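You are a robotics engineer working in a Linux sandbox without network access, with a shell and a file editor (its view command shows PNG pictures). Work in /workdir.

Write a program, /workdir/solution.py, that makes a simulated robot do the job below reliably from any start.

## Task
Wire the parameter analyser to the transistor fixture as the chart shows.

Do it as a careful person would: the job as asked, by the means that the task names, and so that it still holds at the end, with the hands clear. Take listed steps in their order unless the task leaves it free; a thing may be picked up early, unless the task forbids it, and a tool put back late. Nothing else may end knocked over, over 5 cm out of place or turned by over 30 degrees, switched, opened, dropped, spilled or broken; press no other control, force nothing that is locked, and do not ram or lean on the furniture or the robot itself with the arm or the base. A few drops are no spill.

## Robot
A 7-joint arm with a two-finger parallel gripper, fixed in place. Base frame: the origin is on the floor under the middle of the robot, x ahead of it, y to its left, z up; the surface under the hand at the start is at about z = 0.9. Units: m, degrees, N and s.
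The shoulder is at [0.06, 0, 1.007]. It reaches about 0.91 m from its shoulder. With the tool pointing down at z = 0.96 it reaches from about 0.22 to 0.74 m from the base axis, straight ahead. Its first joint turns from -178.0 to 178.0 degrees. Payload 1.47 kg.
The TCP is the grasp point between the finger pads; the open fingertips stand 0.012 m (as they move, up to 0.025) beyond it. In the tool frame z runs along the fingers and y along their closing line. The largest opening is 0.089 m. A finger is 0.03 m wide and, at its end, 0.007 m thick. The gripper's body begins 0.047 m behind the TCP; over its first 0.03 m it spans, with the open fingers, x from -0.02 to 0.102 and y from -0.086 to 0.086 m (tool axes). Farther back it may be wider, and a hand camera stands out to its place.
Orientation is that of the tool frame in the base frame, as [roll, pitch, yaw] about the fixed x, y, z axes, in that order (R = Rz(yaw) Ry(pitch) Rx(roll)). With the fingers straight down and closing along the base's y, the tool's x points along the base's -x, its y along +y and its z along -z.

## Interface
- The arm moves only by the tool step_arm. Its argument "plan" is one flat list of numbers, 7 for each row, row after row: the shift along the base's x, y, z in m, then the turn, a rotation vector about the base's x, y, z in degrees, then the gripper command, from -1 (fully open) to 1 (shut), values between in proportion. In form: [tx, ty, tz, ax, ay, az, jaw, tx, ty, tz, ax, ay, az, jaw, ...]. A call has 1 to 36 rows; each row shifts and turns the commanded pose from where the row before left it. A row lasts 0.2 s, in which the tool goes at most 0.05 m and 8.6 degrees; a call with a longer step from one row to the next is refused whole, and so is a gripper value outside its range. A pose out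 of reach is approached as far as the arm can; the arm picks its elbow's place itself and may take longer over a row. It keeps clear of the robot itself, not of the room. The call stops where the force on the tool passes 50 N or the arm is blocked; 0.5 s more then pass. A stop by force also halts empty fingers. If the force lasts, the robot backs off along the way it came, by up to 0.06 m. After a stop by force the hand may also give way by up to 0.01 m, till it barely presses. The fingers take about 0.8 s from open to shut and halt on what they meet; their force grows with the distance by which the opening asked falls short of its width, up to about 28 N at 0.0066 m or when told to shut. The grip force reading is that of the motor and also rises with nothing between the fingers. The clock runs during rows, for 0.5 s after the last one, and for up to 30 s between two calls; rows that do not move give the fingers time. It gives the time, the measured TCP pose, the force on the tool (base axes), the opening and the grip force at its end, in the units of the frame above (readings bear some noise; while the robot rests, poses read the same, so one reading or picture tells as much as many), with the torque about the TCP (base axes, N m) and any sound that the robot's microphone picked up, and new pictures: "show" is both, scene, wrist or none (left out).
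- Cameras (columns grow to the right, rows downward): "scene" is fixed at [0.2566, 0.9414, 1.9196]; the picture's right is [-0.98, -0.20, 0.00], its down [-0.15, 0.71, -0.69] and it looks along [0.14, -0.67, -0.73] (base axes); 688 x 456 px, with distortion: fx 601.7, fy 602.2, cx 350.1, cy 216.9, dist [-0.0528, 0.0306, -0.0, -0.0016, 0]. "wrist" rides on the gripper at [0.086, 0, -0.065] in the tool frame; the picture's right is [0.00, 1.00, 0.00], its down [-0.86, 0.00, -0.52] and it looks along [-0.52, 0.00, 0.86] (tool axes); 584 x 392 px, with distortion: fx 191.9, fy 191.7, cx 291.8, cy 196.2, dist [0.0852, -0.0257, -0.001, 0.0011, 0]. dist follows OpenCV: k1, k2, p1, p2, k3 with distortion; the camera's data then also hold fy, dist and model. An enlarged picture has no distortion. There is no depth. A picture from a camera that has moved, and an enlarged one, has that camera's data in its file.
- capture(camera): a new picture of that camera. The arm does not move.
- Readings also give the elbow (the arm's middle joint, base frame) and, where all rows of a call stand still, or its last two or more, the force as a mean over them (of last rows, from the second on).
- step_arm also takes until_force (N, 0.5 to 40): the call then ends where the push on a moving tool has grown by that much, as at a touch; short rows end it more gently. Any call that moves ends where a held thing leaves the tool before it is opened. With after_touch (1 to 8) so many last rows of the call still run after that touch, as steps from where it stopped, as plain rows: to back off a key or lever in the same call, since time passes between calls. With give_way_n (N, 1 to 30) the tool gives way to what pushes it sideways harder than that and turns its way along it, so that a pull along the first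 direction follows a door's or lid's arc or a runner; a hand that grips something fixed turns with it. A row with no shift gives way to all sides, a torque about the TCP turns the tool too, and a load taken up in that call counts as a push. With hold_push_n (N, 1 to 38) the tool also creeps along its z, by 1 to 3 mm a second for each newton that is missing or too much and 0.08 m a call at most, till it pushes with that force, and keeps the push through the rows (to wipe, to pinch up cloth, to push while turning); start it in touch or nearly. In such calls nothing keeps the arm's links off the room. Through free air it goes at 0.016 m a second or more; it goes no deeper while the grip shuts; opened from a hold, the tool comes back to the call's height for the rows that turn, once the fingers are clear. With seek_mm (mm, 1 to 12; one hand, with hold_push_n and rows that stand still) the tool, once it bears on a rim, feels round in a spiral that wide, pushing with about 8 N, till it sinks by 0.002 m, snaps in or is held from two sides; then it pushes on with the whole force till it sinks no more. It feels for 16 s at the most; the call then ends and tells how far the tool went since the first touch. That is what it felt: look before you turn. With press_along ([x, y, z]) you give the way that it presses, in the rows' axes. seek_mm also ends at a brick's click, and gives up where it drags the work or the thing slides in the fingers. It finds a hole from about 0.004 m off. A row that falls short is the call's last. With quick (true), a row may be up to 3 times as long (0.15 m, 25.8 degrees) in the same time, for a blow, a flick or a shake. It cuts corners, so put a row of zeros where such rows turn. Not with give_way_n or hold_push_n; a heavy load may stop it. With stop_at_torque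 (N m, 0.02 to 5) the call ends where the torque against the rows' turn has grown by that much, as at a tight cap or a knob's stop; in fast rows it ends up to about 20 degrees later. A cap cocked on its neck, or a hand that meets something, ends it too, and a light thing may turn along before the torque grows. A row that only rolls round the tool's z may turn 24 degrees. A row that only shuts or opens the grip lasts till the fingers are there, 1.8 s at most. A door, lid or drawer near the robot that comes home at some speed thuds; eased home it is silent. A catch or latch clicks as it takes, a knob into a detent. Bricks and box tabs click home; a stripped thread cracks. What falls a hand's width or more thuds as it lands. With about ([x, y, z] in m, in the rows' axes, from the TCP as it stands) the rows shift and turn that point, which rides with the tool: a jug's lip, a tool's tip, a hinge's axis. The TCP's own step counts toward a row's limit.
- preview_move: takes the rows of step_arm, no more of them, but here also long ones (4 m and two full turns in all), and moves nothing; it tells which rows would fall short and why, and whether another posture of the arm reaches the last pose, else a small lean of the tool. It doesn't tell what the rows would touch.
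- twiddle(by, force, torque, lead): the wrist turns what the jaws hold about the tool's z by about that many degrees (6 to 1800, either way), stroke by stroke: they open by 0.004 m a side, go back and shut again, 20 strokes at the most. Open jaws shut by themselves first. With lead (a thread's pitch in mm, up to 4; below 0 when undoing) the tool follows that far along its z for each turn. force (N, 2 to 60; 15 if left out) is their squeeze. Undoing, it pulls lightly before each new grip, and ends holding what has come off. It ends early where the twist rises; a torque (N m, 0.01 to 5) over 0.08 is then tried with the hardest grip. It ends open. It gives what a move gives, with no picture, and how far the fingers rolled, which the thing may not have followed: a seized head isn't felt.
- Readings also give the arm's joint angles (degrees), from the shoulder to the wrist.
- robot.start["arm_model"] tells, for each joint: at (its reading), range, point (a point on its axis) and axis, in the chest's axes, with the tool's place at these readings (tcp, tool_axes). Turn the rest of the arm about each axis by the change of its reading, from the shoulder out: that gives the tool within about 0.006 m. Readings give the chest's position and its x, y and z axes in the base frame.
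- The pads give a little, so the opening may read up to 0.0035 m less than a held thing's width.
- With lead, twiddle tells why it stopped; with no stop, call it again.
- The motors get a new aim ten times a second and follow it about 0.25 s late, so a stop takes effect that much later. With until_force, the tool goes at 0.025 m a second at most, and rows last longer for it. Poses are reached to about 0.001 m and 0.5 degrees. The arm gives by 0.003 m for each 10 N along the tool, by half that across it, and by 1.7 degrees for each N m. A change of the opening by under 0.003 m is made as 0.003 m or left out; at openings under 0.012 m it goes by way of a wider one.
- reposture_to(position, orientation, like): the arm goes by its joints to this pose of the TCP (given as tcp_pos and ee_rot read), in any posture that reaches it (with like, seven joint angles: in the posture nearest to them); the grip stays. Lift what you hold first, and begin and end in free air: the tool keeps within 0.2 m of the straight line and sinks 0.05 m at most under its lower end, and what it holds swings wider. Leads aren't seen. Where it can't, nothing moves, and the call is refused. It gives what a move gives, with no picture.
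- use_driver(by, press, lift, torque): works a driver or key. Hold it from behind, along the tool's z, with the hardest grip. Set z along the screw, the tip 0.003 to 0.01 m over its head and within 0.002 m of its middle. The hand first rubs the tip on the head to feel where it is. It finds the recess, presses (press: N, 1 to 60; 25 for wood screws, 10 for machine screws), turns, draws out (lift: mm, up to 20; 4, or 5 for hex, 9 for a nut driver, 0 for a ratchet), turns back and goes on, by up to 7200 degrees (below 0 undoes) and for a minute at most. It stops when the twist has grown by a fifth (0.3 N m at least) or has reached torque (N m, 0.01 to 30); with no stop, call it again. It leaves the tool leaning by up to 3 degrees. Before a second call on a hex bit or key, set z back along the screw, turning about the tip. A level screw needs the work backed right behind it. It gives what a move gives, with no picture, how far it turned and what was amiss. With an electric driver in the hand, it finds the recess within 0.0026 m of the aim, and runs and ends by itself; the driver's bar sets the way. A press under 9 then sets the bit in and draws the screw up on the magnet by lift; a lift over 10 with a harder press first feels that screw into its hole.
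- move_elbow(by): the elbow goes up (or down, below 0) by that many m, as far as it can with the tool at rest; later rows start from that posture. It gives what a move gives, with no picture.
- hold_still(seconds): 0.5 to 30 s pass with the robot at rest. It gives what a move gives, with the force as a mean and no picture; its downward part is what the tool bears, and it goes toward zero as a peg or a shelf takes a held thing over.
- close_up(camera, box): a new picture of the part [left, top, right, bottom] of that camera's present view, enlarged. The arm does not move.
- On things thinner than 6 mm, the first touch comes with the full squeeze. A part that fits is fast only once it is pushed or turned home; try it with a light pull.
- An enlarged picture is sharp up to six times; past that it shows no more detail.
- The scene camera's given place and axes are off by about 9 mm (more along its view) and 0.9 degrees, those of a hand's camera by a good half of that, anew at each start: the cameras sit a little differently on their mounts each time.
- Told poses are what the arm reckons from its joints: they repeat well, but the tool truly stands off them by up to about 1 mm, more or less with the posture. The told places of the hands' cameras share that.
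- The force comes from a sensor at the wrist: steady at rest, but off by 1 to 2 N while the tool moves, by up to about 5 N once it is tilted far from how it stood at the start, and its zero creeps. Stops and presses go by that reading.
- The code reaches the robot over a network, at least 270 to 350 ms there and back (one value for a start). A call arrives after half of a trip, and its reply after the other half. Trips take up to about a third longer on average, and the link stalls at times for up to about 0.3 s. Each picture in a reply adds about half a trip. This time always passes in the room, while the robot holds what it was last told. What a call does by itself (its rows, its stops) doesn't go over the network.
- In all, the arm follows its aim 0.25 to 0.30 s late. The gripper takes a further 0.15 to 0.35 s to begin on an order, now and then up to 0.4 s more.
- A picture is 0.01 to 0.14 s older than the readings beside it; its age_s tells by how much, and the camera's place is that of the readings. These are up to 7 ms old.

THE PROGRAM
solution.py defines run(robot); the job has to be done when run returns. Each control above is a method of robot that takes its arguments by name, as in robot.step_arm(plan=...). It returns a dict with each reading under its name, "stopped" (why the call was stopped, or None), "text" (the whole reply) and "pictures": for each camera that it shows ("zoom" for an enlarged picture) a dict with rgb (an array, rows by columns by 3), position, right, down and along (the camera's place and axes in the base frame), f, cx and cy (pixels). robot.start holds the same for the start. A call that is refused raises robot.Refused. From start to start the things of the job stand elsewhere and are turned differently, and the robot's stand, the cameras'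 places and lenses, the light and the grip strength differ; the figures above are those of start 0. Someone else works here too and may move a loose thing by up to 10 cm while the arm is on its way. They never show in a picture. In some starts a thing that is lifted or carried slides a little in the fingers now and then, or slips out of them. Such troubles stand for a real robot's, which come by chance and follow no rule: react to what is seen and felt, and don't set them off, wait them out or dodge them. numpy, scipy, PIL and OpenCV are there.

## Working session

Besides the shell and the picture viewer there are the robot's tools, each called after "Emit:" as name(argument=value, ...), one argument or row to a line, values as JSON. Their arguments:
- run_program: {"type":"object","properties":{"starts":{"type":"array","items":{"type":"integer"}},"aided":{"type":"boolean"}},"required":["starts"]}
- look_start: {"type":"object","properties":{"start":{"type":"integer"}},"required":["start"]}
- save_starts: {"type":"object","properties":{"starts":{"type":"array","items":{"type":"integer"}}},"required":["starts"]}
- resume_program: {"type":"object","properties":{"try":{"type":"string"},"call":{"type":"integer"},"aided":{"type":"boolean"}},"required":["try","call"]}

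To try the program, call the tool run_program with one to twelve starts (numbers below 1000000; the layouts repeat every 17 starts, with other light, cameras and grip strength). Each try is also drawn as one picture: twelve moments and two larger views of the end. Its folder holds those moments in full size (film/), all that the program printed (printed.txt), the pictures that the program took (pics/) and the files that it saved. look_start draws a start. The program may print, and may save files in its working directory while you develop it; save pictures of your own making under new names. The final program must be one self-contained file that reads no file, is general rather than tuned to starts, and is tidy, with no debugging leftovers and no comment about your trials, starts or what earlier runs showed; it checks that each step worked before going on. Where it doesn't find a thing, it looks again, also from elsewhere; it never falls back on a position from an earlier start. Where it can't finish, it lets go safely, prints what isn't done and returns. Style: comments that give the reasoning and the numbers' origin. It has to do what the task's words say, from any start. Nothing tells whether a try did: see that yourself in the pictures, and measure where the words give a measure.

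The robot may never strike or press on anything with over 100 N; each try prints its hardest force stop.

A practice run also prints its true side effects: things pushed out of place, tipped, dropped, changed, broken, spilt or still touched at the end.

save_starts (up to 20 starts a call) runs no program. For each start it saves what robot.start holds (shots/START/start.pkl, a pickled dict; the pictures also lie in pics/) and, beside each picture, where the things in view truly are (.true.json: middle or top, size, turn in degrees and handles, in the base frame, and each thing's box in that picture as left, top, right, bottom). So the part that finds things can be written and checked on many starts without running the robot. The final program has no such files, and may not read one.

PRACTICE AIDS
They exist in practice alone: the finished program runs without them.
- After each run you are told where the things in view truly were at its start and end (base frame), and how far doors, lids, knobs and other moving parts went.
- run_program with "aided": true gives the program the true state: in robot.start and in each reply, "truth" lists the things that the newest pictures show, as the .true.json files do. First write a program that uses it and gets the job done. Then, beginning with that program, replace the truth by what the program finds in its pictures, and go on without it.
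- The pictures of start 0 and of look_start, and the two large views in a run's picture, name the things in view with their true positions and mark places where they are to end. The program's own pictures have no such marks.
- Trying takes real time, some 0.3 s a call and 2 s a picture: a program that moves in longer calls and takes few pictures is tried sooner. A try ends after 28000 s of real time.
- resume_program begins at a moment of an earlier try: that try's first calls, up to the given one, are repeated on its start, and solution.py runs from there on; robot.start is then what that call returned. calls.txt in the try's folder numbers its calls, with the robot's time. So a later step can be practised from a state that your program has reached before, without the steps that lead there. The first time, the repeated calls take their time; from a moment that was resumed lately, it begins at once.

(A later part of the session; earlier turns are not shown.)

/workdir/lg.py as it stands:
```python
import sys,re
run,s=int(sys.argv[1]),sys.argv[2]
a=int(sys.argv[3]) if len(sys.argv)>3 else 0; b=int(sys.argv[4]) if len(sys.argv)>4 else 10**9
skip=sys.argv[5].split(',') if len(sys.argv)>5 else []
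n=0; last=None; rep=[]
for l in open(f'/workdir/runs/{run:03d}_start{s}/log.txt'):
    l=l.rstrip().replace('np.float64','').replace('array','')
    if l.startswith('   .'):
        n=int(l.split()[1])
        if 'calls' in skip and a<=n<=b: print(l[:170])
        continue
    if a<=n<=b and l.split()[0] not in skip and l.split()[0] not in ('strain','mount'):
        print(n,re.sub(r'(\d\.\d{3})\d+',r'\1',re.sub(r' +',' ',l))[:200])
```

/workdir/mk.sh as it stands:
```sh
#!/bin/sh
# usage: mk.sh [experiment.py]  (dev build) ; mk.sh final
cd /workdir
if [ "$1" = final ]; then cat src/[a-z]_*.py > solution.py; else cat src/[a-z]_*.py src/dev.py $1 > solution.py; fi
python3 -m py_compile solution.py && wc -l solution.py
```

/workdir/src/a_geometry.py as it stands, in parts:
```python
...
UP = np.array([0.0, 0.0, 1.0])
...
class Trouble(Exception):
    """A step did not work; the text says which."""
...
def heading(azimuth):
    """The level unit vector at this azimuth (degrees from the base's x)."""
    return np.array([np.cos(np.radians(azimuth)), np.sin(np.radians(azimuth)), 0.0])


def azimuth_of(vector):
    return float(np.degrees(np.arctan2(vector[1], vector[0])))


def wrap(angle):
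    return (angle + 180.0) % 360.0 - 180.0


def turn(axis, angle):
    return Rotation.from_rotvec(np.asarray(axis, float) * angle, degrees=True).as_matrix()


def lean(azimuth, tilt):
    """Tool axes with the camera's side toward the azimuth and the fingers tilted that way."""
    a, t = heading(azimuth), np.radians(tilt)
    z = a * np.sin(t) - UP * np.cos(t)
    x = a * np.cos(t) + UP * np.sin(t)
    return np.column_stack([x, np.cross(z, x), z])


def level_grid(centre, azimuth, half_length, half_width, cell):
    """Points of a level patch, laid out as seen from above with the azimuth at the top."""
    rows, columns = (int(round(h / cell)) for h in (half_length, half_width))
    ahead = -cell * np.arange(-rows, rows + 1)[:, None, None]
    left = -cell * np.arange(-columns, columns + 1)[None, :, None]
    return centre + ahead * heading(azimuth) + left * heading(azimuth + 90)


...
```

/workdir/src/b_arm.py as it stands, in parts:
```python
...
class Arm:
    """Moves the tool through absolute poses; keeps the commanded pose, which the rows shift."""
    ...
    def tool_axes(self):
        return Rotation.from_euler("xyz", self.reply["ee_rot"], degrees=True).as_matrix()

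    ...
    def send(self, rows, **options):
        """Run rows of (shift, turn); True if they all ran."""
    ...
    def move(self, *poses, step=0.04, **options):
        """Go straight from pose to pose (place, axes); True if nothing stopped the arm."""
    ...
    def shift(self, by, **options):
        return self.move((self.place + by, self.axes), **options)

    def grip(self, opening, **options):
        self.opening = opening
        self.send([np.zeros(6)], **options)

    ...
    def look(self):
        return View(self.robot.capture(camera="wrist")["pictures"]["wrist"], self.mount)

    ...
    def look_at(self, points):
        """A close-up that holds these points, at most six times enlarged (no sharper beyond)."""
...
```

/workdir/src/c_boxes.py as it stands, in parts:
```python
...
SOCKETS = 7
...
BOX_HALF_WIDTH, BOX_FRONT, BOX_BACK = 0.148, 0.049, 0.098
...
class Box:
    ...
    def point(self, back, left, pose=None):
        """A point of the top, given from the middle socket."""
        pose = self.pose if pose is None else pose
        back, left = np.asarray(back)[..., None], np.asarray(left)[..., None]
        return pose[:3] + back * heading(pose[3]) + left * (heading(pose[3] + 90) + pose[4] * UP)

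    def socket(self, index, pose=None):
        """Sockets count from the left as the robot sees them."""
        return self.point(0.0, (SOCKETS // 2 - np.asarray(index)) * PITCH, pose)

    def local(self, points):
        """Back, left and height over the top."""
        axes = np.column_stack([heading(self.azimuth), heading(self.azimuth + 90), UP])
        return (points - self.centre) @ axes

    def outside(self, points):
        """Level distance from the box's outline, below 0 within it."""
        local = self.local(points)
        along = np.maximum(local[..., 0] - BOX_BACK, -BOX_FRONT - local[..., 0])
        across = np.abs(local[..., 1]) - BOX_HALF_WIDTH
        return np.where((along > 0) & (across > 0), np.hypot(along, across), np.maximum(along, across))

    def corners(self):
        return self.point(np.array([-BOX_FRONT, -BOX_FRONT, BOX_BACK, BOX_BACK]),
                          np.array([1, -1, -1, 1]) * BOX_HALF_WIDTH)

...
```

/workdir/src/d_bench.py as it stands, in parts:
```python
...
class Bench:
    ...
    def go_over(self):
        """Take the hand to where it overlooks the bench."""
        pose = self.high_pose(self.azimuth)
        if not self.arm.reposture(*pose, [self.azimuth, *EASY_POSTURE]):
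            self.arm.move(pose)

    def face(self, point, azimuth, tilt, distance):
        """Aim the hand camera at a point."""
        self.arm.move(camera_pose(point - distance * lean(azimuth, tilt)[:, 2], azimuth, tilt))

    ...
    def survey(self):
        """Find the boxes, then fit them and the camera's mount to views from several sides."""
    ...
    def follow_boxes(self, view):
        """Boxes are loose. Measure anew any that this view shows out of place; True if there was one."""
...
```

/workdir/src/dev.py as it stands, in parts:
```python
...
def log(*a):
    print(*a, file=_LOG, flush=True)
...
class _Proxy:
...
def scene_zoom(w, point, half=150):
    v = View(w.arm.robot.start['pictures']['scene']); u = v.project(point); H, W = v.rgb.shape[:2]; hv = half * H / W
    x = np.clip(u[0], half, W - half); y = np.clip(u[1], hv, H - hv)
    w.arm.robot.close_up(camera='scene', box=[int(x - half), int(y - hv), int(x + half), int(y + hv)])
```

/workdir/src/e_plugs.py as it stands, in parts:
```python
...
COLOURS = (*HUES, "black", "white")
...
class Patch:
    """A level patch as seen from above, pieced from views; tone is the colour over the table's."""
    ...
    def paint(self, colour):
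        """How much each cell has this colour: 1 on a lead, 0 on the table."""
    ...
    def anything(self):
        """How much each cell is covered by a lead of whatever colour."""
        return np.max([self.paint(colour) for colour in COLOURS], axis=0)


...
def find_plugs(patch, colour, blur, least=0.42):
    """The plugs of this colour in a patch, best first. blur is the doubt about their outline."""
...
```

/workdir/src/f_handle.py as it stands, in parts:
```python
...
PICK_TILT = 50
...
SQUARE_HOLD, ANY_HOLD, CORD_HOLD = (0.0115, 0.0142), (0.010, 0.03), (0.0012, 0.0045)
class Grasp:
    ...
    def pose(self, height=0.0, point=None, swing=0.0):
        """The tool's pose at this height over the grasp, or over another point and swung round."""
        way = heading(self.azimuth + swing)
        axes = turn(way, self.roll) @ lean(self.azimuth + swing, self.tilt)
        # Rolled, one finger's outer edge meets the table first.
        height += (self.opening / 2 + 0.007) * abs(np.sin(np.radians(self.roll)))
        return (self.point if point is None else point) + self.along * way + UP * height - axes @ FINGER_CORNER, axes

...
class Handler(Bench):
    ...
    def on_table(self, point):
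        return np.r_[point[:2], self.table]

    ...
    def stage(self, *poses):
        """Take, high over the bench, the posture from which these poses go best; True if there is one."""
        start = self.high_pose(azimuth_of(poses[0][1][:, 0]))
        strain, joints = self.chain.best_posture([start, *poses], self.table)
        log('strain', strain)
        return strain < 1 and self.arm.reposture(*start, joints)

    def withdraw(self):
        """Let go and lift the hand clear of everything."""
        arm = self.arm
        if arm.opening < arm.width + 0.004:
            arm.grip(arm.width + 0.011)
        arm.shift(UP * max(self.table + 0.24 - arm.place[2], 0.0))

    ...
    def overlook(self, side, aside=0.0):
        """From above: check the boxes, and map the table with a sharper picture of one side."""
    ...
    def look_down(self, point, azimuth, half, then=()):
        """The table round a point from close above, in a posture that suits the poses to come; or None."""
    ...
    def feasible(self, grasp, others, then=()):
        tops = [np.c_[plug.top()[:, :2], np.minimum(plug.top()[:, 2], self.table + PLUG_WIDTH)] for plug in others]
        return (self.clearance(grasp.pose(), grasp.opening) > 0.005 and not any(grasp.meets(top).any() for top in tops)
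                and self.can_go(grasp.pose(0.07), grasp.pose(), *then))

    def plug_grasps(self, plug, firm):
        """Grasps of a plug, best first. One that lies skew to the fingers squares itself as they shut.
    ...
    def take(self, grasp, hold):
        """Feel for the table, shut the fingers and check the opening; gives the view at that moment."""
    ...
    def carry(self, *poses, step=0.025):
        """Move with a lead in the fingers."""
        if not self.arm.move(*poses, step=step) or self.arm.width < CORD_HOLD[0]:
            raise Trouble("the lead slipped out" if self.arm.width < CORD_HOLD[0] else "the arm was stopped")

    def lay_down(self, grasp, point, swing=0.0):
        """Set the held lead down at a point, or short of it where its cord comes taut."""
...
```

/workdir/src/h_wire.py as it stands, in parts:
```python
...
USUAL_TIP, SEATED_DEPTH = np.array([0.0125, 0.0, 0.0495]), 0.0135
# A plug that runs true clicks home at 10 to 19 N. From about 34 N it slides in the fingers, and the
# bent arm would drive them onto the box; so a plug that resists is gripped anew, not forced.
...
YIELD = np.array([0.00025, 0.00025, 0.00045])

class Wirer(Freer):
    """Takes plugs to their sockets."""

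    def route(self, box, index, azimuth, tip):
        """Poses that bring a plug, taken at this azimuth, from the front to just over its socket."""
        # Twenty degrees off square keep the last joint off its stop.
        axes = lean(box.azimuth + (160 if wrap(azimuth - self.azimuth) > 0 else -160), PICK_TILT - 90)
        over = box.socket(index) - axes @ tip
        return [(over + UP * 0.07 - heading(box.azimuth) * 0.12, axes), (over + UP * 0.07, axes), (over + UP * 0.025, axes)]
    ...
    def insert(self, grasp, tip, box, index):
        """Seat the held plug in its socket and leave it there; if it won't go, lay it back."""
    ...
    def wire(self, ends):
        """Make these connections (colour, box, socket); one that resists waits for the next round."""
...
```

View /workdir/v/a.png

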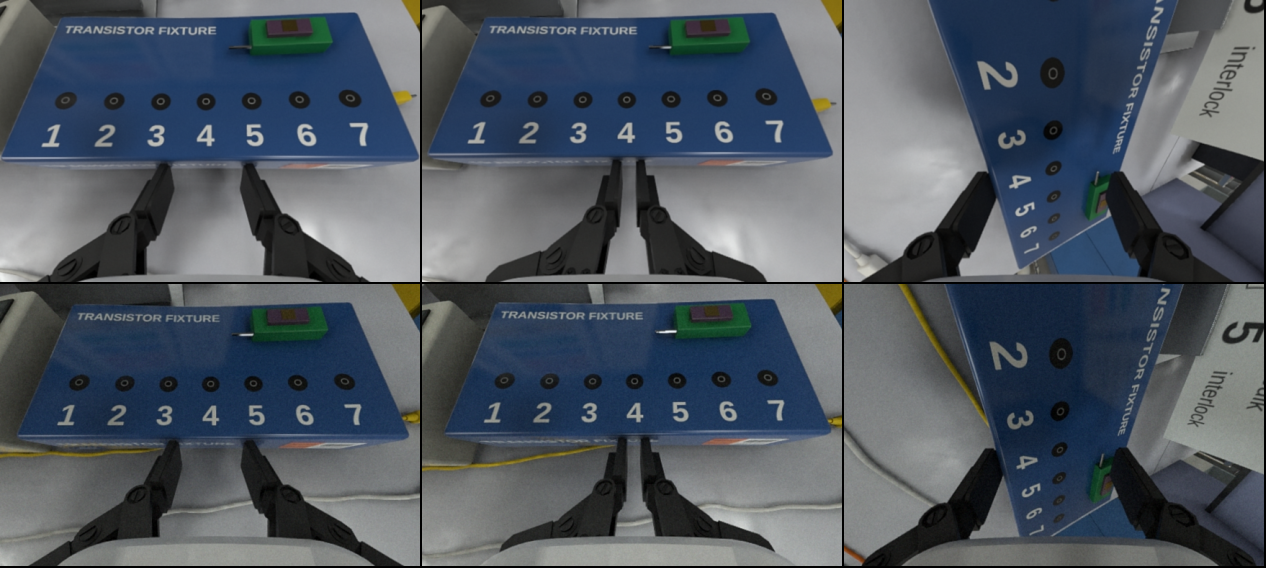

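```bash
cd /workdir; cat e_under.py; ls runs
```

```text
import re,ast
def restore(robot,name):
    t=open('/workdir/runs/'+name+'/log.txt').read()
    import pickle
    st=pickle.load(open('/workdir/shots/0/start.pkl','rb'))
    p=_Proxy(robot); p.start=dict(robot.start)
    for k in ('arm_model',): p.start.setdefault(k,st[k])
    if 'wrist' not in (p.start.get('pictures') or {}): p.start['pictures']=dict(wrist=robot.capture(camera='wrist')['pictures']['wrist'],scene=robot.capture(camera='scene')['pictures']['scene'])
    w=Worker(Arm(p)); w.arm.mount=np.array(ast.literal_eval(re.search(r'mount (\[.*\])',t).group(1)))
    m=re.search(r'boxes (\[\[.*\]\]) table (\S+) az (\S+)',t); b=ast.literal_eval(m.group(1)); w.table=float(m.group(2)); w.azimuth=float(m.group(3))
    w.boxes=[Box('analyser',.07,b[0]),Box('fixture',.055,b[1])]
    log('mount',w.arm.mount.tolist()); log('boxes',[x.pose.tolist() for x in w.boxes],'table',w.table,'az',w.azimuth)
    return w
def run(robot):
    w=restore(robot,'014_start10'); arm=w.arm; fx=w.boxes[1]
    arm.opening=0.08
    for left,az in ((BOX_HALF_WIDTH,0),(0,0),(-BOX_HALF_WIDTH,0)):
        P=fx.point(-BOX_FRONT,left)-UP*fx.height
        hi=camera_pose(P-heading(az)*0.13+UP*0.2,az+160,-84); lo=camera_pose(P-heading(az-20)*0.13+UP*0.034,az+160,-84)
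        if left>0:
            s,j=w.chain.best_posture([hi,lo],w.table); log(s,j); arm.reposture(*hi,j)
        arm.move(hi); arm.move(lo,until_force=4)
        arm.look(); arm.look_at([P+w.left*0.05,P-w.left*0.05])
        arm.move(hi)
002_start0
003_start1
004_start1
005_start1
006_start1
007_start14
008_start10
009_start10
010_start12
011_start10
012_start0
012_start1
012_start10
012_start11
012_start2
012_start3
012_start4
012_start5
012_start6
012_start7
012_start8
012_start9
013_start1
013_start6
014_start0
014_start10
014_start11
014_start14
015_start10
016_start10
017_start0
017_start10
017_start11
017_start14
018_start11
019_start11
020_start11
021_start1
021_start2
021_start3
021_start6
022_start0
022_start10
022_start11
022_start14
023_start0
023_start10
023_start11
023_start14
024_start10
024_start11
```

```bash
cd /workdir
cat > e_tip.py <<'E'
import traceback
def trial(w,box,axes,tip,U,travel,rot):
    arm=w.arm; back=heading(box.azimuth); sock=box.socket(3)
    p=sock-axes@tip
    arm.opening=0.03
    pre=(p-axes[:,2]*0.06+UP*0.04,axes)
    w.stage(pre,(p,axes))
    arm.move(pre,(p-axes[:,2]*0.05,axes)); arm.move((p,axes),step=0.005,until_force=4)
    zero=arm.force; arm.grip(0.0); log('width',arm.width,arm.force-zero)
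    start=arm.tcp; a0=arm.tool_axes; rec=[]; arm.heard=''
    for k in range(24):
        f=arm.force-zero; d=arm.tcp-start
        if d@back>travel or np.linalg.norm(f)>32: break
        up=np.clip(0.0004*(U+f[2]),-0.002,0.002) if d[2]<0.009 else 0.0
        arm.send([np.r_[back*0.0015+UP*up,heading(box.azimuth+90)*rot*(k<12)]])
        d=arm.tcp-start; f=arm.force-zero
        r=Rotation.from_matrix(arm.tool_axes@a0.T).as_rotvec(degrees=True)@heading(box.azimuth+90)
        rec.append(f"({d@back*1000:.1f},{d[2]*1000:.1f},{r:.1f}):({-f@back:.0f},{-f[2]:.0f})")
    log('rec',arm.heard,arm.width); 
    for i in range(0,len(rec),6): log('  ',*rec[i:i+6])
    scene_zoom(w,box.point(-0.04,0.0),70); arm.look()
    for _ in range(4):
        f=arm.force-zero
        arm.move((arm.place+f*[0.0003,0.0003,0.0006],axes),step=0.004)
    log('eased',arm.tcp-start,arm.force-zero)
    arm.grip(0.03)
    arm.move((arm.place-axes[:,2]*0.05,axes),(arm.place-axes[:,2]*0.11+UP*0.09,axes))
    arm.opening=0.012
    old=box.pose.copy(); w.go_over(); w.follow_boxes(arm.look()); log('moved',box.pose-old)
def run(robot):
    w=Wirer(Arm(_Proxy(robot))); w.survey()
    box=w.boxes[1]; arm=w.arm
    try:
        w.wire([('blue',box,3)])
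        A=lambda: lean(box.azimuth-160,-40)
        log('===== A'); trial(w,box,A(),USUAL_TIP-A().T@UP*-1*(SEATED_DEPTH*-1)*-1-2*A().T@UP*0 if 0 else USUAL_TIP+A().T@UP*(SEATED_DEPTH-0.004),8,0.014,0.0)
        B=lambda: lean(box.azimuth-90,40)
        log('===== B'); trial(w,box,B(),np.array([0,0,0.014])-B().T@UP*0.021,5,0.014,0.5)
        log('===== pull')
        axes=A(); p=box.socket(3)-axes@(USUAL_TIP+axes.T@UP*(SEATED_DEPTH-0.002)); arm.opening=0.03
        pre=(p-axes[:,2]*0.06+UP*0.04,axes); w.stage(pre,(p,axes))
        arm.move(pre,(p-axes[:,2]*0.05,axes)); arm.move((p,axes),step=0.005,until_force=4)
        zero=arm.force; arm.grip(0.0); start=arm.tcp; rec=[]; arm.heard=''
        for k in range(14):
            arm.shift(UP*0.0015); rec.append(f"{(arm.tcp-start)[2]*1000:.1f}:{(zero-arm.force)[2]:.0f}")
        log('pull',arm.heard,*rec)
    except Exception: log(traceback.format_exc())
E
python3 - <<'E'
p='/workdir/e_tip.py'; t=open(p).read()
t=t.replace("USUAL_TIP-A().T@UP*-1*(SEATED_DEPTH*-1)*-1-2*A().T@UP*0 if 0 else ","")
open(p,'w').write(t)
E
./mk.sh e_tip.py
```

```text
1486 solution.py
```

Emit:
run_program(
  starts=[0,10,14],
)

```text
start 0: the program ran to its end; ended at 189 s after 117 calls; force stops 0; side effects: iv blue lead b is still touched; picture: runs/025_start0/film.png
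truly, at the start (base frame, m): red lead middle [0.335, -0.083, 0.902]; red plug middle [0.328, 0.249, 0.906], turned 1.0 degrees; red plug middle [0.341, -0.415, 0.906], turned -179.0 degrees; orange lead middle [0.477, -0.117, 0.902]; orange plug middle [0.453, 0.214, 0.906], turned 4.0 degrees; orange plug middle [0.498, -0.448, 0.906], turned -176.0 degrees; blue lead middle [0.288, -0.068, 0.902]; blue plug middle [0.29, 0.265, 0.906], turned -1.0 degrees; blue plug middle [0.283, -0.399, 0.906], turned 179.0 degrees; green lead middle [0.396, 0.073, 0.903]; green plug middle [0.355, 0.392, 0.906], turned -11.0 degrees; green plug middle [0.422, -0.252, 0.906], turned -174.0 degrees; yellow lead middle [0.56, 0.053, 0.903]; yellow plug middle [0.582, 0.384, 0.906], turned -3.0 degrees; yellow plug middle [0.546, -0.276, 0.906], turned -178.0 degrees; black lead middle [0.384, -0.002, 0.902]
truly, at the end (base frame, m): red lead middle [0.335, -0.083, 0.902]; red plug middle [0.328, 0.249, 0.906], turned 1.0 degrees; red plug middle [0.341, -0.415, 0.906], turned -179.0 degrees; orange lead middle [0.477, -0.117, 0.902]; orange plug middle [0.453, 0.214, 0.906], turned 4.0 degrees; orange plug middle [0.498, -0.448, 0.906], turned -176.0 degrees; blue lead middle [0.497, -0.005, 0.944]; blue plug middle [0.302, 0.25, 0.907], turned 30.0 degrees; blue plug middle [0.636, -0.214, 0.992], turned 112.0 degrees; green lead middle [0.396, 0.073, 0.903]; green plug middle [0.355, 0.392, 0.906], turned -11.0 degrees; green plug middle [0.422, -0.252, 0.906], turned -174.0 degrees; yellow lead middle [0.56, 0.053, 0.903]; yellow plug middle [0.582, 0.384, 0.906], turned -3.0 degrees; yellow plug middle [0.546, -0.277, 0.906], turned -178.0 degrees; black lead middle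 [0.384, -0.002, 0.902]

start 10: the program ran to its end; ended at 195 s after 121 calls; force stops 0; side effects: iv blue lead b is still touched; picture: runs/025_start10/film.png
truly, at the start (base frame, m): red lead middle [0.317, 0.044, 0.903]; red plug middle [0.28, 0.374, 0.906], turned 6.0 degrees; red plug middle [0.351, -0.286, 0.906], turned -176.0 degrees; orange lead middle [0.435, -0.097, 0.902]; orange plug middle [0.441, 0.234, 0.906], turned -1.0 degrees; orange plug middle [0.425, -0.429, 0.906], turned 179.0 degrees; blue lead middle [0.331, -0.005, 0.902]; blue plug middle [0.342, 0.315, 0.906], turned 4.0 degrees; blue plug middle [0.307, -0.322, 0.906], turned -172.0 degrees; green lead middle [0.408, 0.008, 0.903]; green plug middle [0.406, 0.339, 0.906], turned 2.0 degrees; green plug middle [0.373, -0.322, 0.907], turned 168.0 degrees; yellow lead middle [0.597, -0.082, 0.902]; yellow plug middle [0.541, 0.245, 0.906], turned 10.0 degrees; yellow plug middle [0.656, -0.409, 0.907], turned -170.0 degrees; black lead middle [0.384, -0.097, 0.902]
truly, at the end (base frame, m): red lead middle [0.365, 0.053, 0.904]; red plug middle [0.286, 0.362, 0.906], turned 33.0 degrees; red plug middle [0.351, -0.275, 0.906], turned 179.0 degrees; orange lead middle [0.435, -0.097, 0.902]; orange plug middle [0.441, 0.234, 0.906], turned -1.0 degrees; blue lead middle [0.496, 0.022, 0.947]; blue plug middle [0.346, 0.303, 0.906], turned 13.0 degrees; blue plug middle [0.637, -0.199, 0.991], turned 114.0 degrees; green lead middle [0.408, 0.008, 0.903]; green plug middle [0.406, 0.339, 0.906], turned 2.0 degrees; green plug middle [0.373, -0.322, 0.907], turned 168.0 degrees; yellow lead middle [0.602, -0.081, 0.902]; yellow plug middle [0.541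, 0.245, 0.906], turned 10.0 degrees; black lead middle [0.384, -0.097, 0.902]; black plug middle [0.387, 0.235, 0.906], turned 0.0 degrees; white lead middle [0.47, 0.035, 0.902]

start 14: the program ran to its end; ended at 194 s after 118 calls; force stops 0; side effects: iv blue lead b is still touched; picture: runs/025_start14/film.png
truly, at the start (base frame, m): red lead middle [0.38, 0.038, 0.902]; red plug middle [0.385, 0.371, 0.906], turned -1.0 degrees; red plug middle [0.376, -0.293, 0.906], turned 179.0 degrees; orange lead middle [0.501, -0.05, 0.902]; orange plug middle [0.517, 0.281, 0.906], turned -4.0 degrees; orange plug middle [0.483, -0.382, 0.906], turned 177.0 degrees; blue lead middle [0.347, -0.003, 0.902]; blue plug middle [0.346, 0.329, 0.906], turned 0.0 degrees; blue plug middle [0.344, -0.335, 0.906], turned 180.0 degrees; green lead middle [0.487, 0.116, 0.902]; green plug middle [0.521, 0.446, 0.906], turned -4.0 degrees; green plug middle [0.453, -0.214, 0.906], turned 174.0 degrees; yellow lead middle [0.65, -0.013, 0.902]; yellow plug middle [0.596, 0.314, 0.906], turned 10.0 degrees; yellow plug middle [0.706, -0.341, 0.908], turned -171.0 degrees; black lead middle [0.464, 0.043, 0.902]
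truly, at the end (base frame, m): red lead middle [0.38, 0.038, 0.902]; red plug middle [0.385, 0.371, 0.906], turned -1.0 degrees; red plug middle [0.376, -0.293, 0.906], turned 179.0 degrees; orange lead middle [0.501, -0.05, 0.902]; orange plug middle [0.517, 0.281, 0.906], turned -4.0 degrees; orange plug middle [0.483, -0.382, 0.906], turned 177.0 degrees; blue lead middle [0.556, 0.073, 0.946]; blue plug middle [0.356, 0.322, 0.907], turned 32.0 degrees; blue plug middle [0.684, -0.144, 0.992], turned 109.0 degrees; green lead middle [0.487, 0.116, 0.902]; green plug middle [0.521, 0.446, 0.906], turned -4.0 degrees; green plug middle [0.453, -0.214, 0.906], turned 174.0 degrees; yellow lead middle [0.651, -0.013, 0.902]; yellow plug middle [0.596, 0.314, 0.906], turned 10.0 degrees; yellow plug middle [0.706, -0.34, 0.908], turned -173.0 degrees; black lead middle [0.464, 0.043, 0.902]
```

```bash
cd /workdir && sed -i 's/\[:200\]/[:260]/' lg.py; for s in 0 10 14; do echo "#### $s"; python3 lg.py 25 $s 18 999 rough,others,close,landed,take,tip,boxes; done
```

```text
#### 0
28 width 0.013
31 hover score 0.9 off -0.7 0.2
40 push seated touch 0.998 0.0:1.2(1,0.2) 2.4:3.5(0,0.2) 3.9:5.4(2,0.5) 4.7:6.9(1,0.3) 5.2:9.3(1,0.5) 6.2:12.5(2,0.4) 9.3:10.3(1,0.1)
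44 ===== A
47 width 0.012 [0.3 0.1 0. ]
61 rec 0.013
61  (0.3,0.3,0.3):(1,4) (1.5,0.6,0.7):(3,6) (2.0,0.5,0.9):(7,7) (2.1,0.7,0.9):(11,6) (2.3,0.9,1.1):(13,7) (2.6,1.1,1.2):(19,5)
61  (4.1,2.7,1.2):(18,6) (5.1,3.6,1.2):(19,4) (6.3,4.8,1.2):(18,6) (7.8,6.4,1.2):(20,4) (9.9,8.0,1.2):(19,4) (11.7,9.4,1.2):(19,4)
61  (13.0,10.4,1.2):(20,2) (14.3,11.9,1.1):(20,2)
67 eased [0.003 0.000 0.000] [-2.4 -0.1 -3. ]
71 moved [0. 0. 0. 0. 0.]
71 ===== B
75 width 0.013 [0.9 0.9 0.5]
88 rec 0.013
88  (0.8,0.1,0.7):(1,3) (1.1,0.1,1.0):(2,2) (2.0,0.2,2.0):(4,4) (2.4,0.3,2.5):(7,4) (2.6,-0.1,3.1):(11,4) (3.1,0.2,3.7):(15,4)
88  (3.4,0.5,4.2):(18,4) (4.1,1.1,4.7):(19,2) (6.0,2.6,5.7):(21,2) (6.5,3.4,6.1):(23,2) (8.5,4.4,6.8):(20,3) (10.3,5.1,7.2):(20,4)
88  (14.4,2.5,6.2):(8,10)
94 eased [ 0.010 -0.005 0.002 ] [-2.3 -1.9 -0.5]
100 measured fixture [ 0.634 -0.215 0.957 2.644 -0.001 ] 0.922
100 moved [ 0.009 -0.005 0.001 2.686 -0.001]
100 ===== pull
117 pull pop 0.1:2 0.3:4 0.5:7 0.7:8 0.9:11 1.0:12 1.5:14 3.2:14 5.1:8 15.1:1 16.0:0 18.3:0 19.1:0 21.1:0
#### 10
28 width 0.012
31 hover score 0.95 off 0.5 -0.4
42 push seated touch 0.998 -0.1:2.7(1,0.3) 0.7:5.9(4,0.2) 1.7:7.1(2,0.2) 4.5:6.9(2,0.4) 4.7:8.7(1,0.3) 5.8:12.1(3,0.4) 6.3:14.3(3,0.2) 9.1:13.6(1,0.4) 10.5:16.1(1,0.3)
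46 ===== A
49 width 0.012 [0.1 0. 0. ]
63 rec 0.012
63  (0.4,0.2,0.4):(2,2) (1.0,0.5,0.7):(7,3) (1.5,0.6,1.2):(8,6) (1.6,0.7,1.4):(12,6) (2.0,0.9,1.5):(16,5) (2.1,1.0,1.6):(15,7)
63  (4.7,1.0,1.4):(12,10) (6.4,0.9,1.4):(14,8) (6.6,1.0,1.5):(16,7) (9.4,1.0,1.3):(14,8) (11.8,1.0,1.2):(12,9) (11.9,1.1,1.3):(14,8)
63  (13.6,1.2,1.3):(15,7) (15.6,1.1,1.3):(15,8)
69 eased [ 0.014 -0.000 0.000] [-0.3 -0.6 0.3]
75 measured fixture [ 0.627 -0.196 0.956 1.699 -0.001] 0.940
75 moved [ 0.013 -0.001 -0.000 0.486 -0.000]
75 ===== B
79 width 0.013 [-1.7 1.6 0.2]
92 rec 0.013
92  (0.4,0.1,0.5):(4,2) (1.2,-0.1,1.5):(6,2) (1.4,-0.2,2.1):(9,3) (1.7,-0.1,2.3):(13,4) (2.5,0.3,3.1):(16,4) (4.8,-0.2,3.3):(13,5)
92  (5.3,0.3,3.8):(16,4) (6.3,1.1,4.4):(17,4) (9.1,0.3,4.5):(11,6) (10.1,1.2,5.1):(16,4) (10.6,1.7,5.6):(17,3) (12.7,2.1,5.8):(15,4)
92  (14.6,2.2,6.0):(14,3)
98 eased [ 0.010 -0.003 0.001] [-1.1 -1.9 -1.5]
104 measured fixture [ 0.638 -0.200 0.957 3.783 -0.000] 0.925
104 moved [ 0.010 -0.003 0.001 2.084 0.001]
104 ===== pull
121 pull pop 0.1:2 0.4:7 0.6:10 0.9:13 1.2:15 2.5:15 3.8:15 11.1:-0 11.3:1 14.3:0 16.4:0 17.6:0 19.4:1 20.4:0
#### 14
28 width 0.013
31 hover score 0.93 off 0.4 -0.2
40 push seated touch 0.999 0.1:1.3(1,0.3) 1.8:3.7(2,0.3) 3.7:5.8(3,0.3) 4.5:7.1(2,0.2) 5.5:10.2(2,0.5) 6.3:12.5(2,0.4) 9.0:12.2(2,0.4)
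44 ===== A
47 width 0.013 [ 0.1 -0.2 0.2]
60 rec 0.013
60  (0.5,0.3,0.3):(2,4) (0.9,0.3,0.7):(3,8) (1.3,0.5,1.0):(7,7) (1.7,0.7,1.2):(9,6) (2.2,0.9,1.4):(13,6) (2.7,1.0,1.5):(16,5)
60  (3.0,1.3,1.6):(20,5) (4.3,2.3,1.7):(21,6) (5.6,3.6,1.7):(21,6) (7.3,4.6,1.5):(20,5) (8.3,5.7,1.8):(20,6) (10.3,6.5,1.6):(19,6)
60  (14.9,6.1,1.0):(11,10)
66 eased [0.01 0.000 0.001] [-0.7 2. 1.6]
72 measured fixture [ 0.672 -0.141 0.957 -1.261 -0.000] 0.950
72 moved [ 0.007 0.000 0.001 -0.529 -0.001 ]
72 ===== B
76 width 0.016 [-2.4 1. 0.2]
89 rec 0.013
89  (0.5,0.2,0.5):(4,2) (1.5,0.1,1.5):(7,2) (2.0,0.2,2.2):(7,4) (2.4,0.3,2.8):(10,3) (3.1,0.5,3.5):(13,4) (3.4,0.5,4.0):(16,4)
89  (3.9,0.6,4.6):(20,3) (7.6,0.7,4.8):(16,6) (9.2,0.7,4.8):(14,6) (11.0,0.9,5.1):(14,6) (13.1,0.7,5.6):(13,5) (13.6,1.0,5.9):(16,4)
89  (15.6,1.3,5.9):(14,6)
95 eased [ 0.011 -0.001 0.000] [-1.8 -1.3 -0.1]
101 measured fixture [ 0.683 -0.144 0.957 -0.035 0.000] 0.922
101 moved [ 0.011 -0.003 0.000 1.225 0.001 ]
101 ===== pull
118 pull pop 0.0:0 0.1:1 0.2:4 0.3:4 0.4:7 0.5:8 0.7:9 0.8:11 1.0:12 1.1:14 1.2:16 1.3:17 3.0:17 20.9:0
```

```bash
cd /workdir && cp src/g_free.py old_g_free_prop.py && git init -q . 2>/dev/null; rm -rf .git; mv src/h_wire.py src/g_wire.py && rm src/g_free.py && sed -i 's/class Wirer(Freer):/class Wirer(Handler):/' src/g_wire.py && cat > src/h_free.py <<'E'
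# ---------------------------------------------------------------- a cord that is caught under a box

# The boxes stand on four low feet, this far in from the corners. A cord that runs behind a front
# foot can't be drawn out, since its plug is thicker than the gap under the box. So the box is
# tilted on its rear feet and slid back, and its front feet step over the cord.
FOOT_INSET = 0.02
# The box comes forward first, so that the step ends near its own place and short of the chart.
STEP_FROM, STEP_TO = -0.025, 0.02
# With its sockets raised this far, a box's front feet are 9 mm off the table.
STEP_LIFT = 0.0065
# A 34 N box tilts under this push and about 7 N of lift; a seated plug holds 14 N or more.
TILTING_PUSH, MOST_LIFT = 12.5, 12.0


class Freer(Wirer):
    """Frees a lead that is caught under a box. side is +1 for the left and -1 for the right."""

    def look_beside(self, box, side):
        """The table at this side of a box and the plugs on it."""
        self.go_over()
        patch = self.look_down(box.point(-0.03, side * (BOX_HALF_WIDTH + 0.05)), self.azimuth, 0.11)
        plugs = [plug for colour in COLOURS for plug in find_plugs(patch, colour, 0.001, 0.55)] if patch else []
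        log('beside', [(p.colour, box.local(p.centre)[:2], round(p.azimuth, 1), round(p.score, 2)) for p in plugs])
        return patch, sorted(plugs, key=lambda plug: -plug.score)

    def caught_lead(self, box, side):
        """The colour of a plug at this side of a box whose cord runs under the box, or None."""
        for plug in self.look_beside(box, side)[1]:
            if (box.local(plug.centre)[0] > -BOX_FRONT and box.outside(plug.centre) > 0.012
                    and min(box.outside(plug.point(along)) for along in (-0.06, -0.1, -0.14)) < -0.005):
                return plug.colour
        return None

    def slide(self, box, index, goal, lift):
        """Slide a box by the plug in one of its sockets, its front lifted, till that socket is over the goal."""
        arm = self.arm
        back, left = heading(box.azimuth), heading(box.azimuth + 90)
        # High on the plug's body the push has the most leverage.
        handle = box.socket(index) + UP * 0.019
        for azimuth in (-160, 160):
            axes = lean(box.azimuth + azimuth, PICK_TILT - 90)
            place = handle - axes @ PAD_MIDDLE
            approach = [(place - axes[:, 2] * 0.11 + UP * 0.05, axes), (place - axes[:, 2] * 0.05, axes)]
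            if self.stage(*approach, (place + back * 0.05, axes)):
                break
        else:
            raise Trouble(f"the {box.name} is out of reach")
        arm.opening = 0.03
        if not (arm.move(*approach) and arm.move((place, axes), step=0.005, until_force=4)):
            raise Trouble(f"the way to the {box.name} is blocked")
        zero, arm.heard = arm.force, ""
        arm.grip(0.0)

        def moved():
            return arm.tcp + arm.tool_axes @ PAD_MIDDLE - handle

        try:
            if not ANY_HOLD[0] < arm.width < ANY_HOLD[1]:
                raise Trouble(f"the plug in the {box.name} was not gripped")
            aim = handle.copy()
            for count in range(1, 26 if lift else 0):
                # Turning the hand ahead of the box makes the grip's own friction help to tilt it.
                push, pull = (zero - arm.force) @ back, (zero - arm.force)[2]
                log('tilt', (moved() * 1000).round(1), round(push, 1), round(pull, 1), arm.heard)
                if moved()[2] > lift:
                    break
                aim += back * np.clip(0.0003 * (TILTING_PUSH - push), -0.001, 0.002) + UP * np.clip(0.0005 * (MOST_LIFT - pull), -0.001, 0.0015)
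                turned = turn(left, min(1.5 * count, 12)) @ axes
                arm.move((aim - turned @ PAD_MIDDLE, turned))
            if moved()[2] < 0.7 * lift or "pop" in arm.heard:
                raise Trouble(f"the {box.name} did not tilt")
            for _ in range(3):
                # Tilted, the handle stands as far back as it has risen.
                missing = (goal - handle - moved()) * [1, 1, 0] + back * moved()[2] * (lift > 0)
                log('slide', (moved() * 1000).round(1), 'missing', (missing * 1000).round(1), (arm.force - zero).round(1), arm.heard)
                if np.linalg.norm(missing) < 0.003 or np.linalg.norm(arm.force - zero) > 30 or "pop" in arm.heard:
                    break
                arm.shift(missing, step=0.003, until_force=15 if lift else 32)
        finally:
            for _ in range(8):
                down = min(max(moved()[2], 0.0), 0.004)
                strain = arm.force - zero
                log('ease', (moved() * 1000).round(1), strain.round(1))
                if down < 0.001 and np.linalg.norm(strain) < 4:
                    break
                grip = arm.place + arm.axes @ PAD_MIDDLE + strain * YIELD * (down < 0.002) - (UP + back) * down * (down >= 0.002)
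                arm.move((grip - axes @ PAD_MIDDLE, axes), step=0.003)
            guess = box.pose + np.r_[moved()[:2], 0, 0, 0]
            arm.grip(0.03)
            arm.move((arm.place - axes[:, 2] * 0.05, axes), (arm.place - axes[:, 2] * 0.11 + UP * 0.09, axes))
            box.pose = guess
            self.overlook(1)

    def snug(self, box, side, colour):
        """Carry the plug beside a box to the front, which brings its cord close behind the feet."""
        patch, plugs = self.look_beside(box, side)
        plug = next((plug for plug in plugs if plug.colour == colour and box.outside(plug.centre) > 0.012), None)
        if not plug or box.local(plug.centre)[0] < -BOX_FRONT - 0.04:
            return
        foot = self.on_table(box.point(FOOT_INSET - BOX_FRONT, side * (BOX_HALF_WIDTH - FOOT_INSET)))
        things = patch.grid[(patch.anything() > 0.6) & (patch.paint(colour) < 0.3)]
        length = np.linalg.norm(self.on_table(plug.centre) - foot)
        places = [foot + heading(box.azimuth + side * angle) * max(length + more, 0.11) for angle in (135, 145, 125, 155) for more in (0.01, 0.03)]
        place = min(places, key=lambda place: (np.linalg.norm((things - place)[:, :2], axis=1) < 0.025).sum() // 20)
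        swing = 0.6 * wrap(azimuth_of(place - foot) - plug.azimuth)
        for grasp in self.plug_grasps(plug, False):
            if self.feasible(grasp, [other for other in plugs if other is not plug], [grasp.pose(0.03), grasp.pose(0.0, place, swing)]):
                self.take(grasp, ANY_HOLD)
                self.carry(grasp.pose(0.03))
                return self.lay_down(grasp, place, swing)
        raise Trouble(f"there is no room to take the {colour} plug beside the {box.name}")

    def lies_in_front(self, box, colour):
        """Whether this cord is seen to pass in front of both of a box's front feet."""
        self.go_over()
        self.face(self.on_table(box.point(-BOX_FRONT, 0.0)), self.azimuth, 20, 0.3)
        grid = level_grid(self.on_table(box.point(-BOX_FRONT - 0.05, 0.0)) + UP * 0.002, box.azimuth, 0.05, BOX_HALF_WIDTH + 0.02, 0.0008)
        patch = Patch([self.arm.look_at(grid[::len(grid) - 1, ::grid.shape[1] - 1])], grid, lambda view, points: box.outside(points) < 0.001)
        found = (patch.paint(colour) > 0.4).any(axis=0)
        across = box.local(grid[0])[:, 1]
        shares = [found[np.abs(across - side * (BOX_HALF_WIDTH - FOOT_INSET)) < 0.02].mean() for side in (1, -1)]
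        log('in front', shares)
        return min(shares) > 0.75

    def free_leads(self, ends):
        """Look at the outer sides of the boxes for a lead that runs under one, and free it."""
        for box, side in zip(self.boxes, (1, -1)):
            colour = self.caught_lead(box, side)
            if not colour:
                continue
            handle = min((end for end in ends if end[1] is box and end[0] != colour), key=lambda end: abs(end[2] - SOCKETS // 2))
            index, home, back = handle[2], box.socket(handle[2]), heading(box.azimuth)
            for _ in range(4):
                log('===== free', colour)
                try:
                    self.wire([handle])
                    self.slide(box, index, home + back * STEP_FROM, 0.0)
                    self.snug(box, side, colour)
                    self.slide(box, index, home + back * STEP_TO, STEP_LIFT)
                    if self.lies_in_front(box, colour):
                        break
                except Trouble as trouble:
                    log('TROUBLE', trouble)
                    self.withdraw()


E
python3 - <<'E'
p='/workdir/src/g_wire.py'; t=open(p).read()
t=t.replace('''# A plug that runs true''','''# The place between the pads that holds a plug's middle.
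PAD_MIDDLE = np.array([-0.004, 0.0, 0.017])
# A plug that runs true''')
open(p,'w').write(t)
E
python3 - <<'E'
import sys; sys.path.insert(0,'/workdir')
from dv import *
axes=lean(-160,-40); print(axes.T@UP)
# plug body centre in tool frame after firm grasp
pin=-axes.T@UP
for d in (0.0135+0.009,0.028,0.0135+0.015,0.0135+0.019,0.0135+0.024): print(d,USUAL_TIP-pin*d)
for h in (0.019,):
    place=UP*h-axes@PAD_MIDDLE; print('corner heights',[(place+axes@np.array([x,0,0.024]))[2] for x in (-0.016,0.016)])
E
cat > e_free.py <<'E'
import traceback
CHART=list(zip(('red','orange','blue','green','yellow','black','white'),(3,1,4,2,6,7,5)))
def run(robot):
    w=Freer(Arm(_Proxy(robot))); w.survey()
    old=w.boxes[1].pose.copy()
    ends=sorted([(c,w.boxes[1],f-1) for c,f in CHART],key=lambda e:e[2])+[(c,w.boxes[0],k) for k,(c,f) in enumerate(CHART)][::-1]
    try:
        w.free_leads(ends)
        log('moved',w.boxes[1].pose-old)
        w.overlook(-1)
    except Exception: log(traceback.format_exc())
E
./mk.sh e_free.py
```

```text
[-0.6428 -0.     -0.766 ]
0.0225 [-0.002  -0.      0.0323]
0.028 [-0.0055 -0.      0.0281]
0.028499999999999998 [-0.0058 -0.      0.0277]
0.0325 [-0.0084 -0.      0.0246]
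0.0375 [-0.0116 -0.      0.0208]
corner heights [np.float64(0.021351140214405623), np.float64(0.0007819367044363673)]
1365 solution.py
```

```bash
cd /workdir && sed -i 's/PAD_MIDDLE = np.array(\[-0.004, 0.0, 0.017\])/PAD_MIDDLE = np.array([0.0, 0.0, 0.017])/' src/g_wire.py && sed -i 's/handle = box.socket(index) + UP \* 0.019/handle = box.socket(index) + UP * 0.021/' src/h_free.py && ./mk.sh e_free.py
```

```text
1365 solution.py
```

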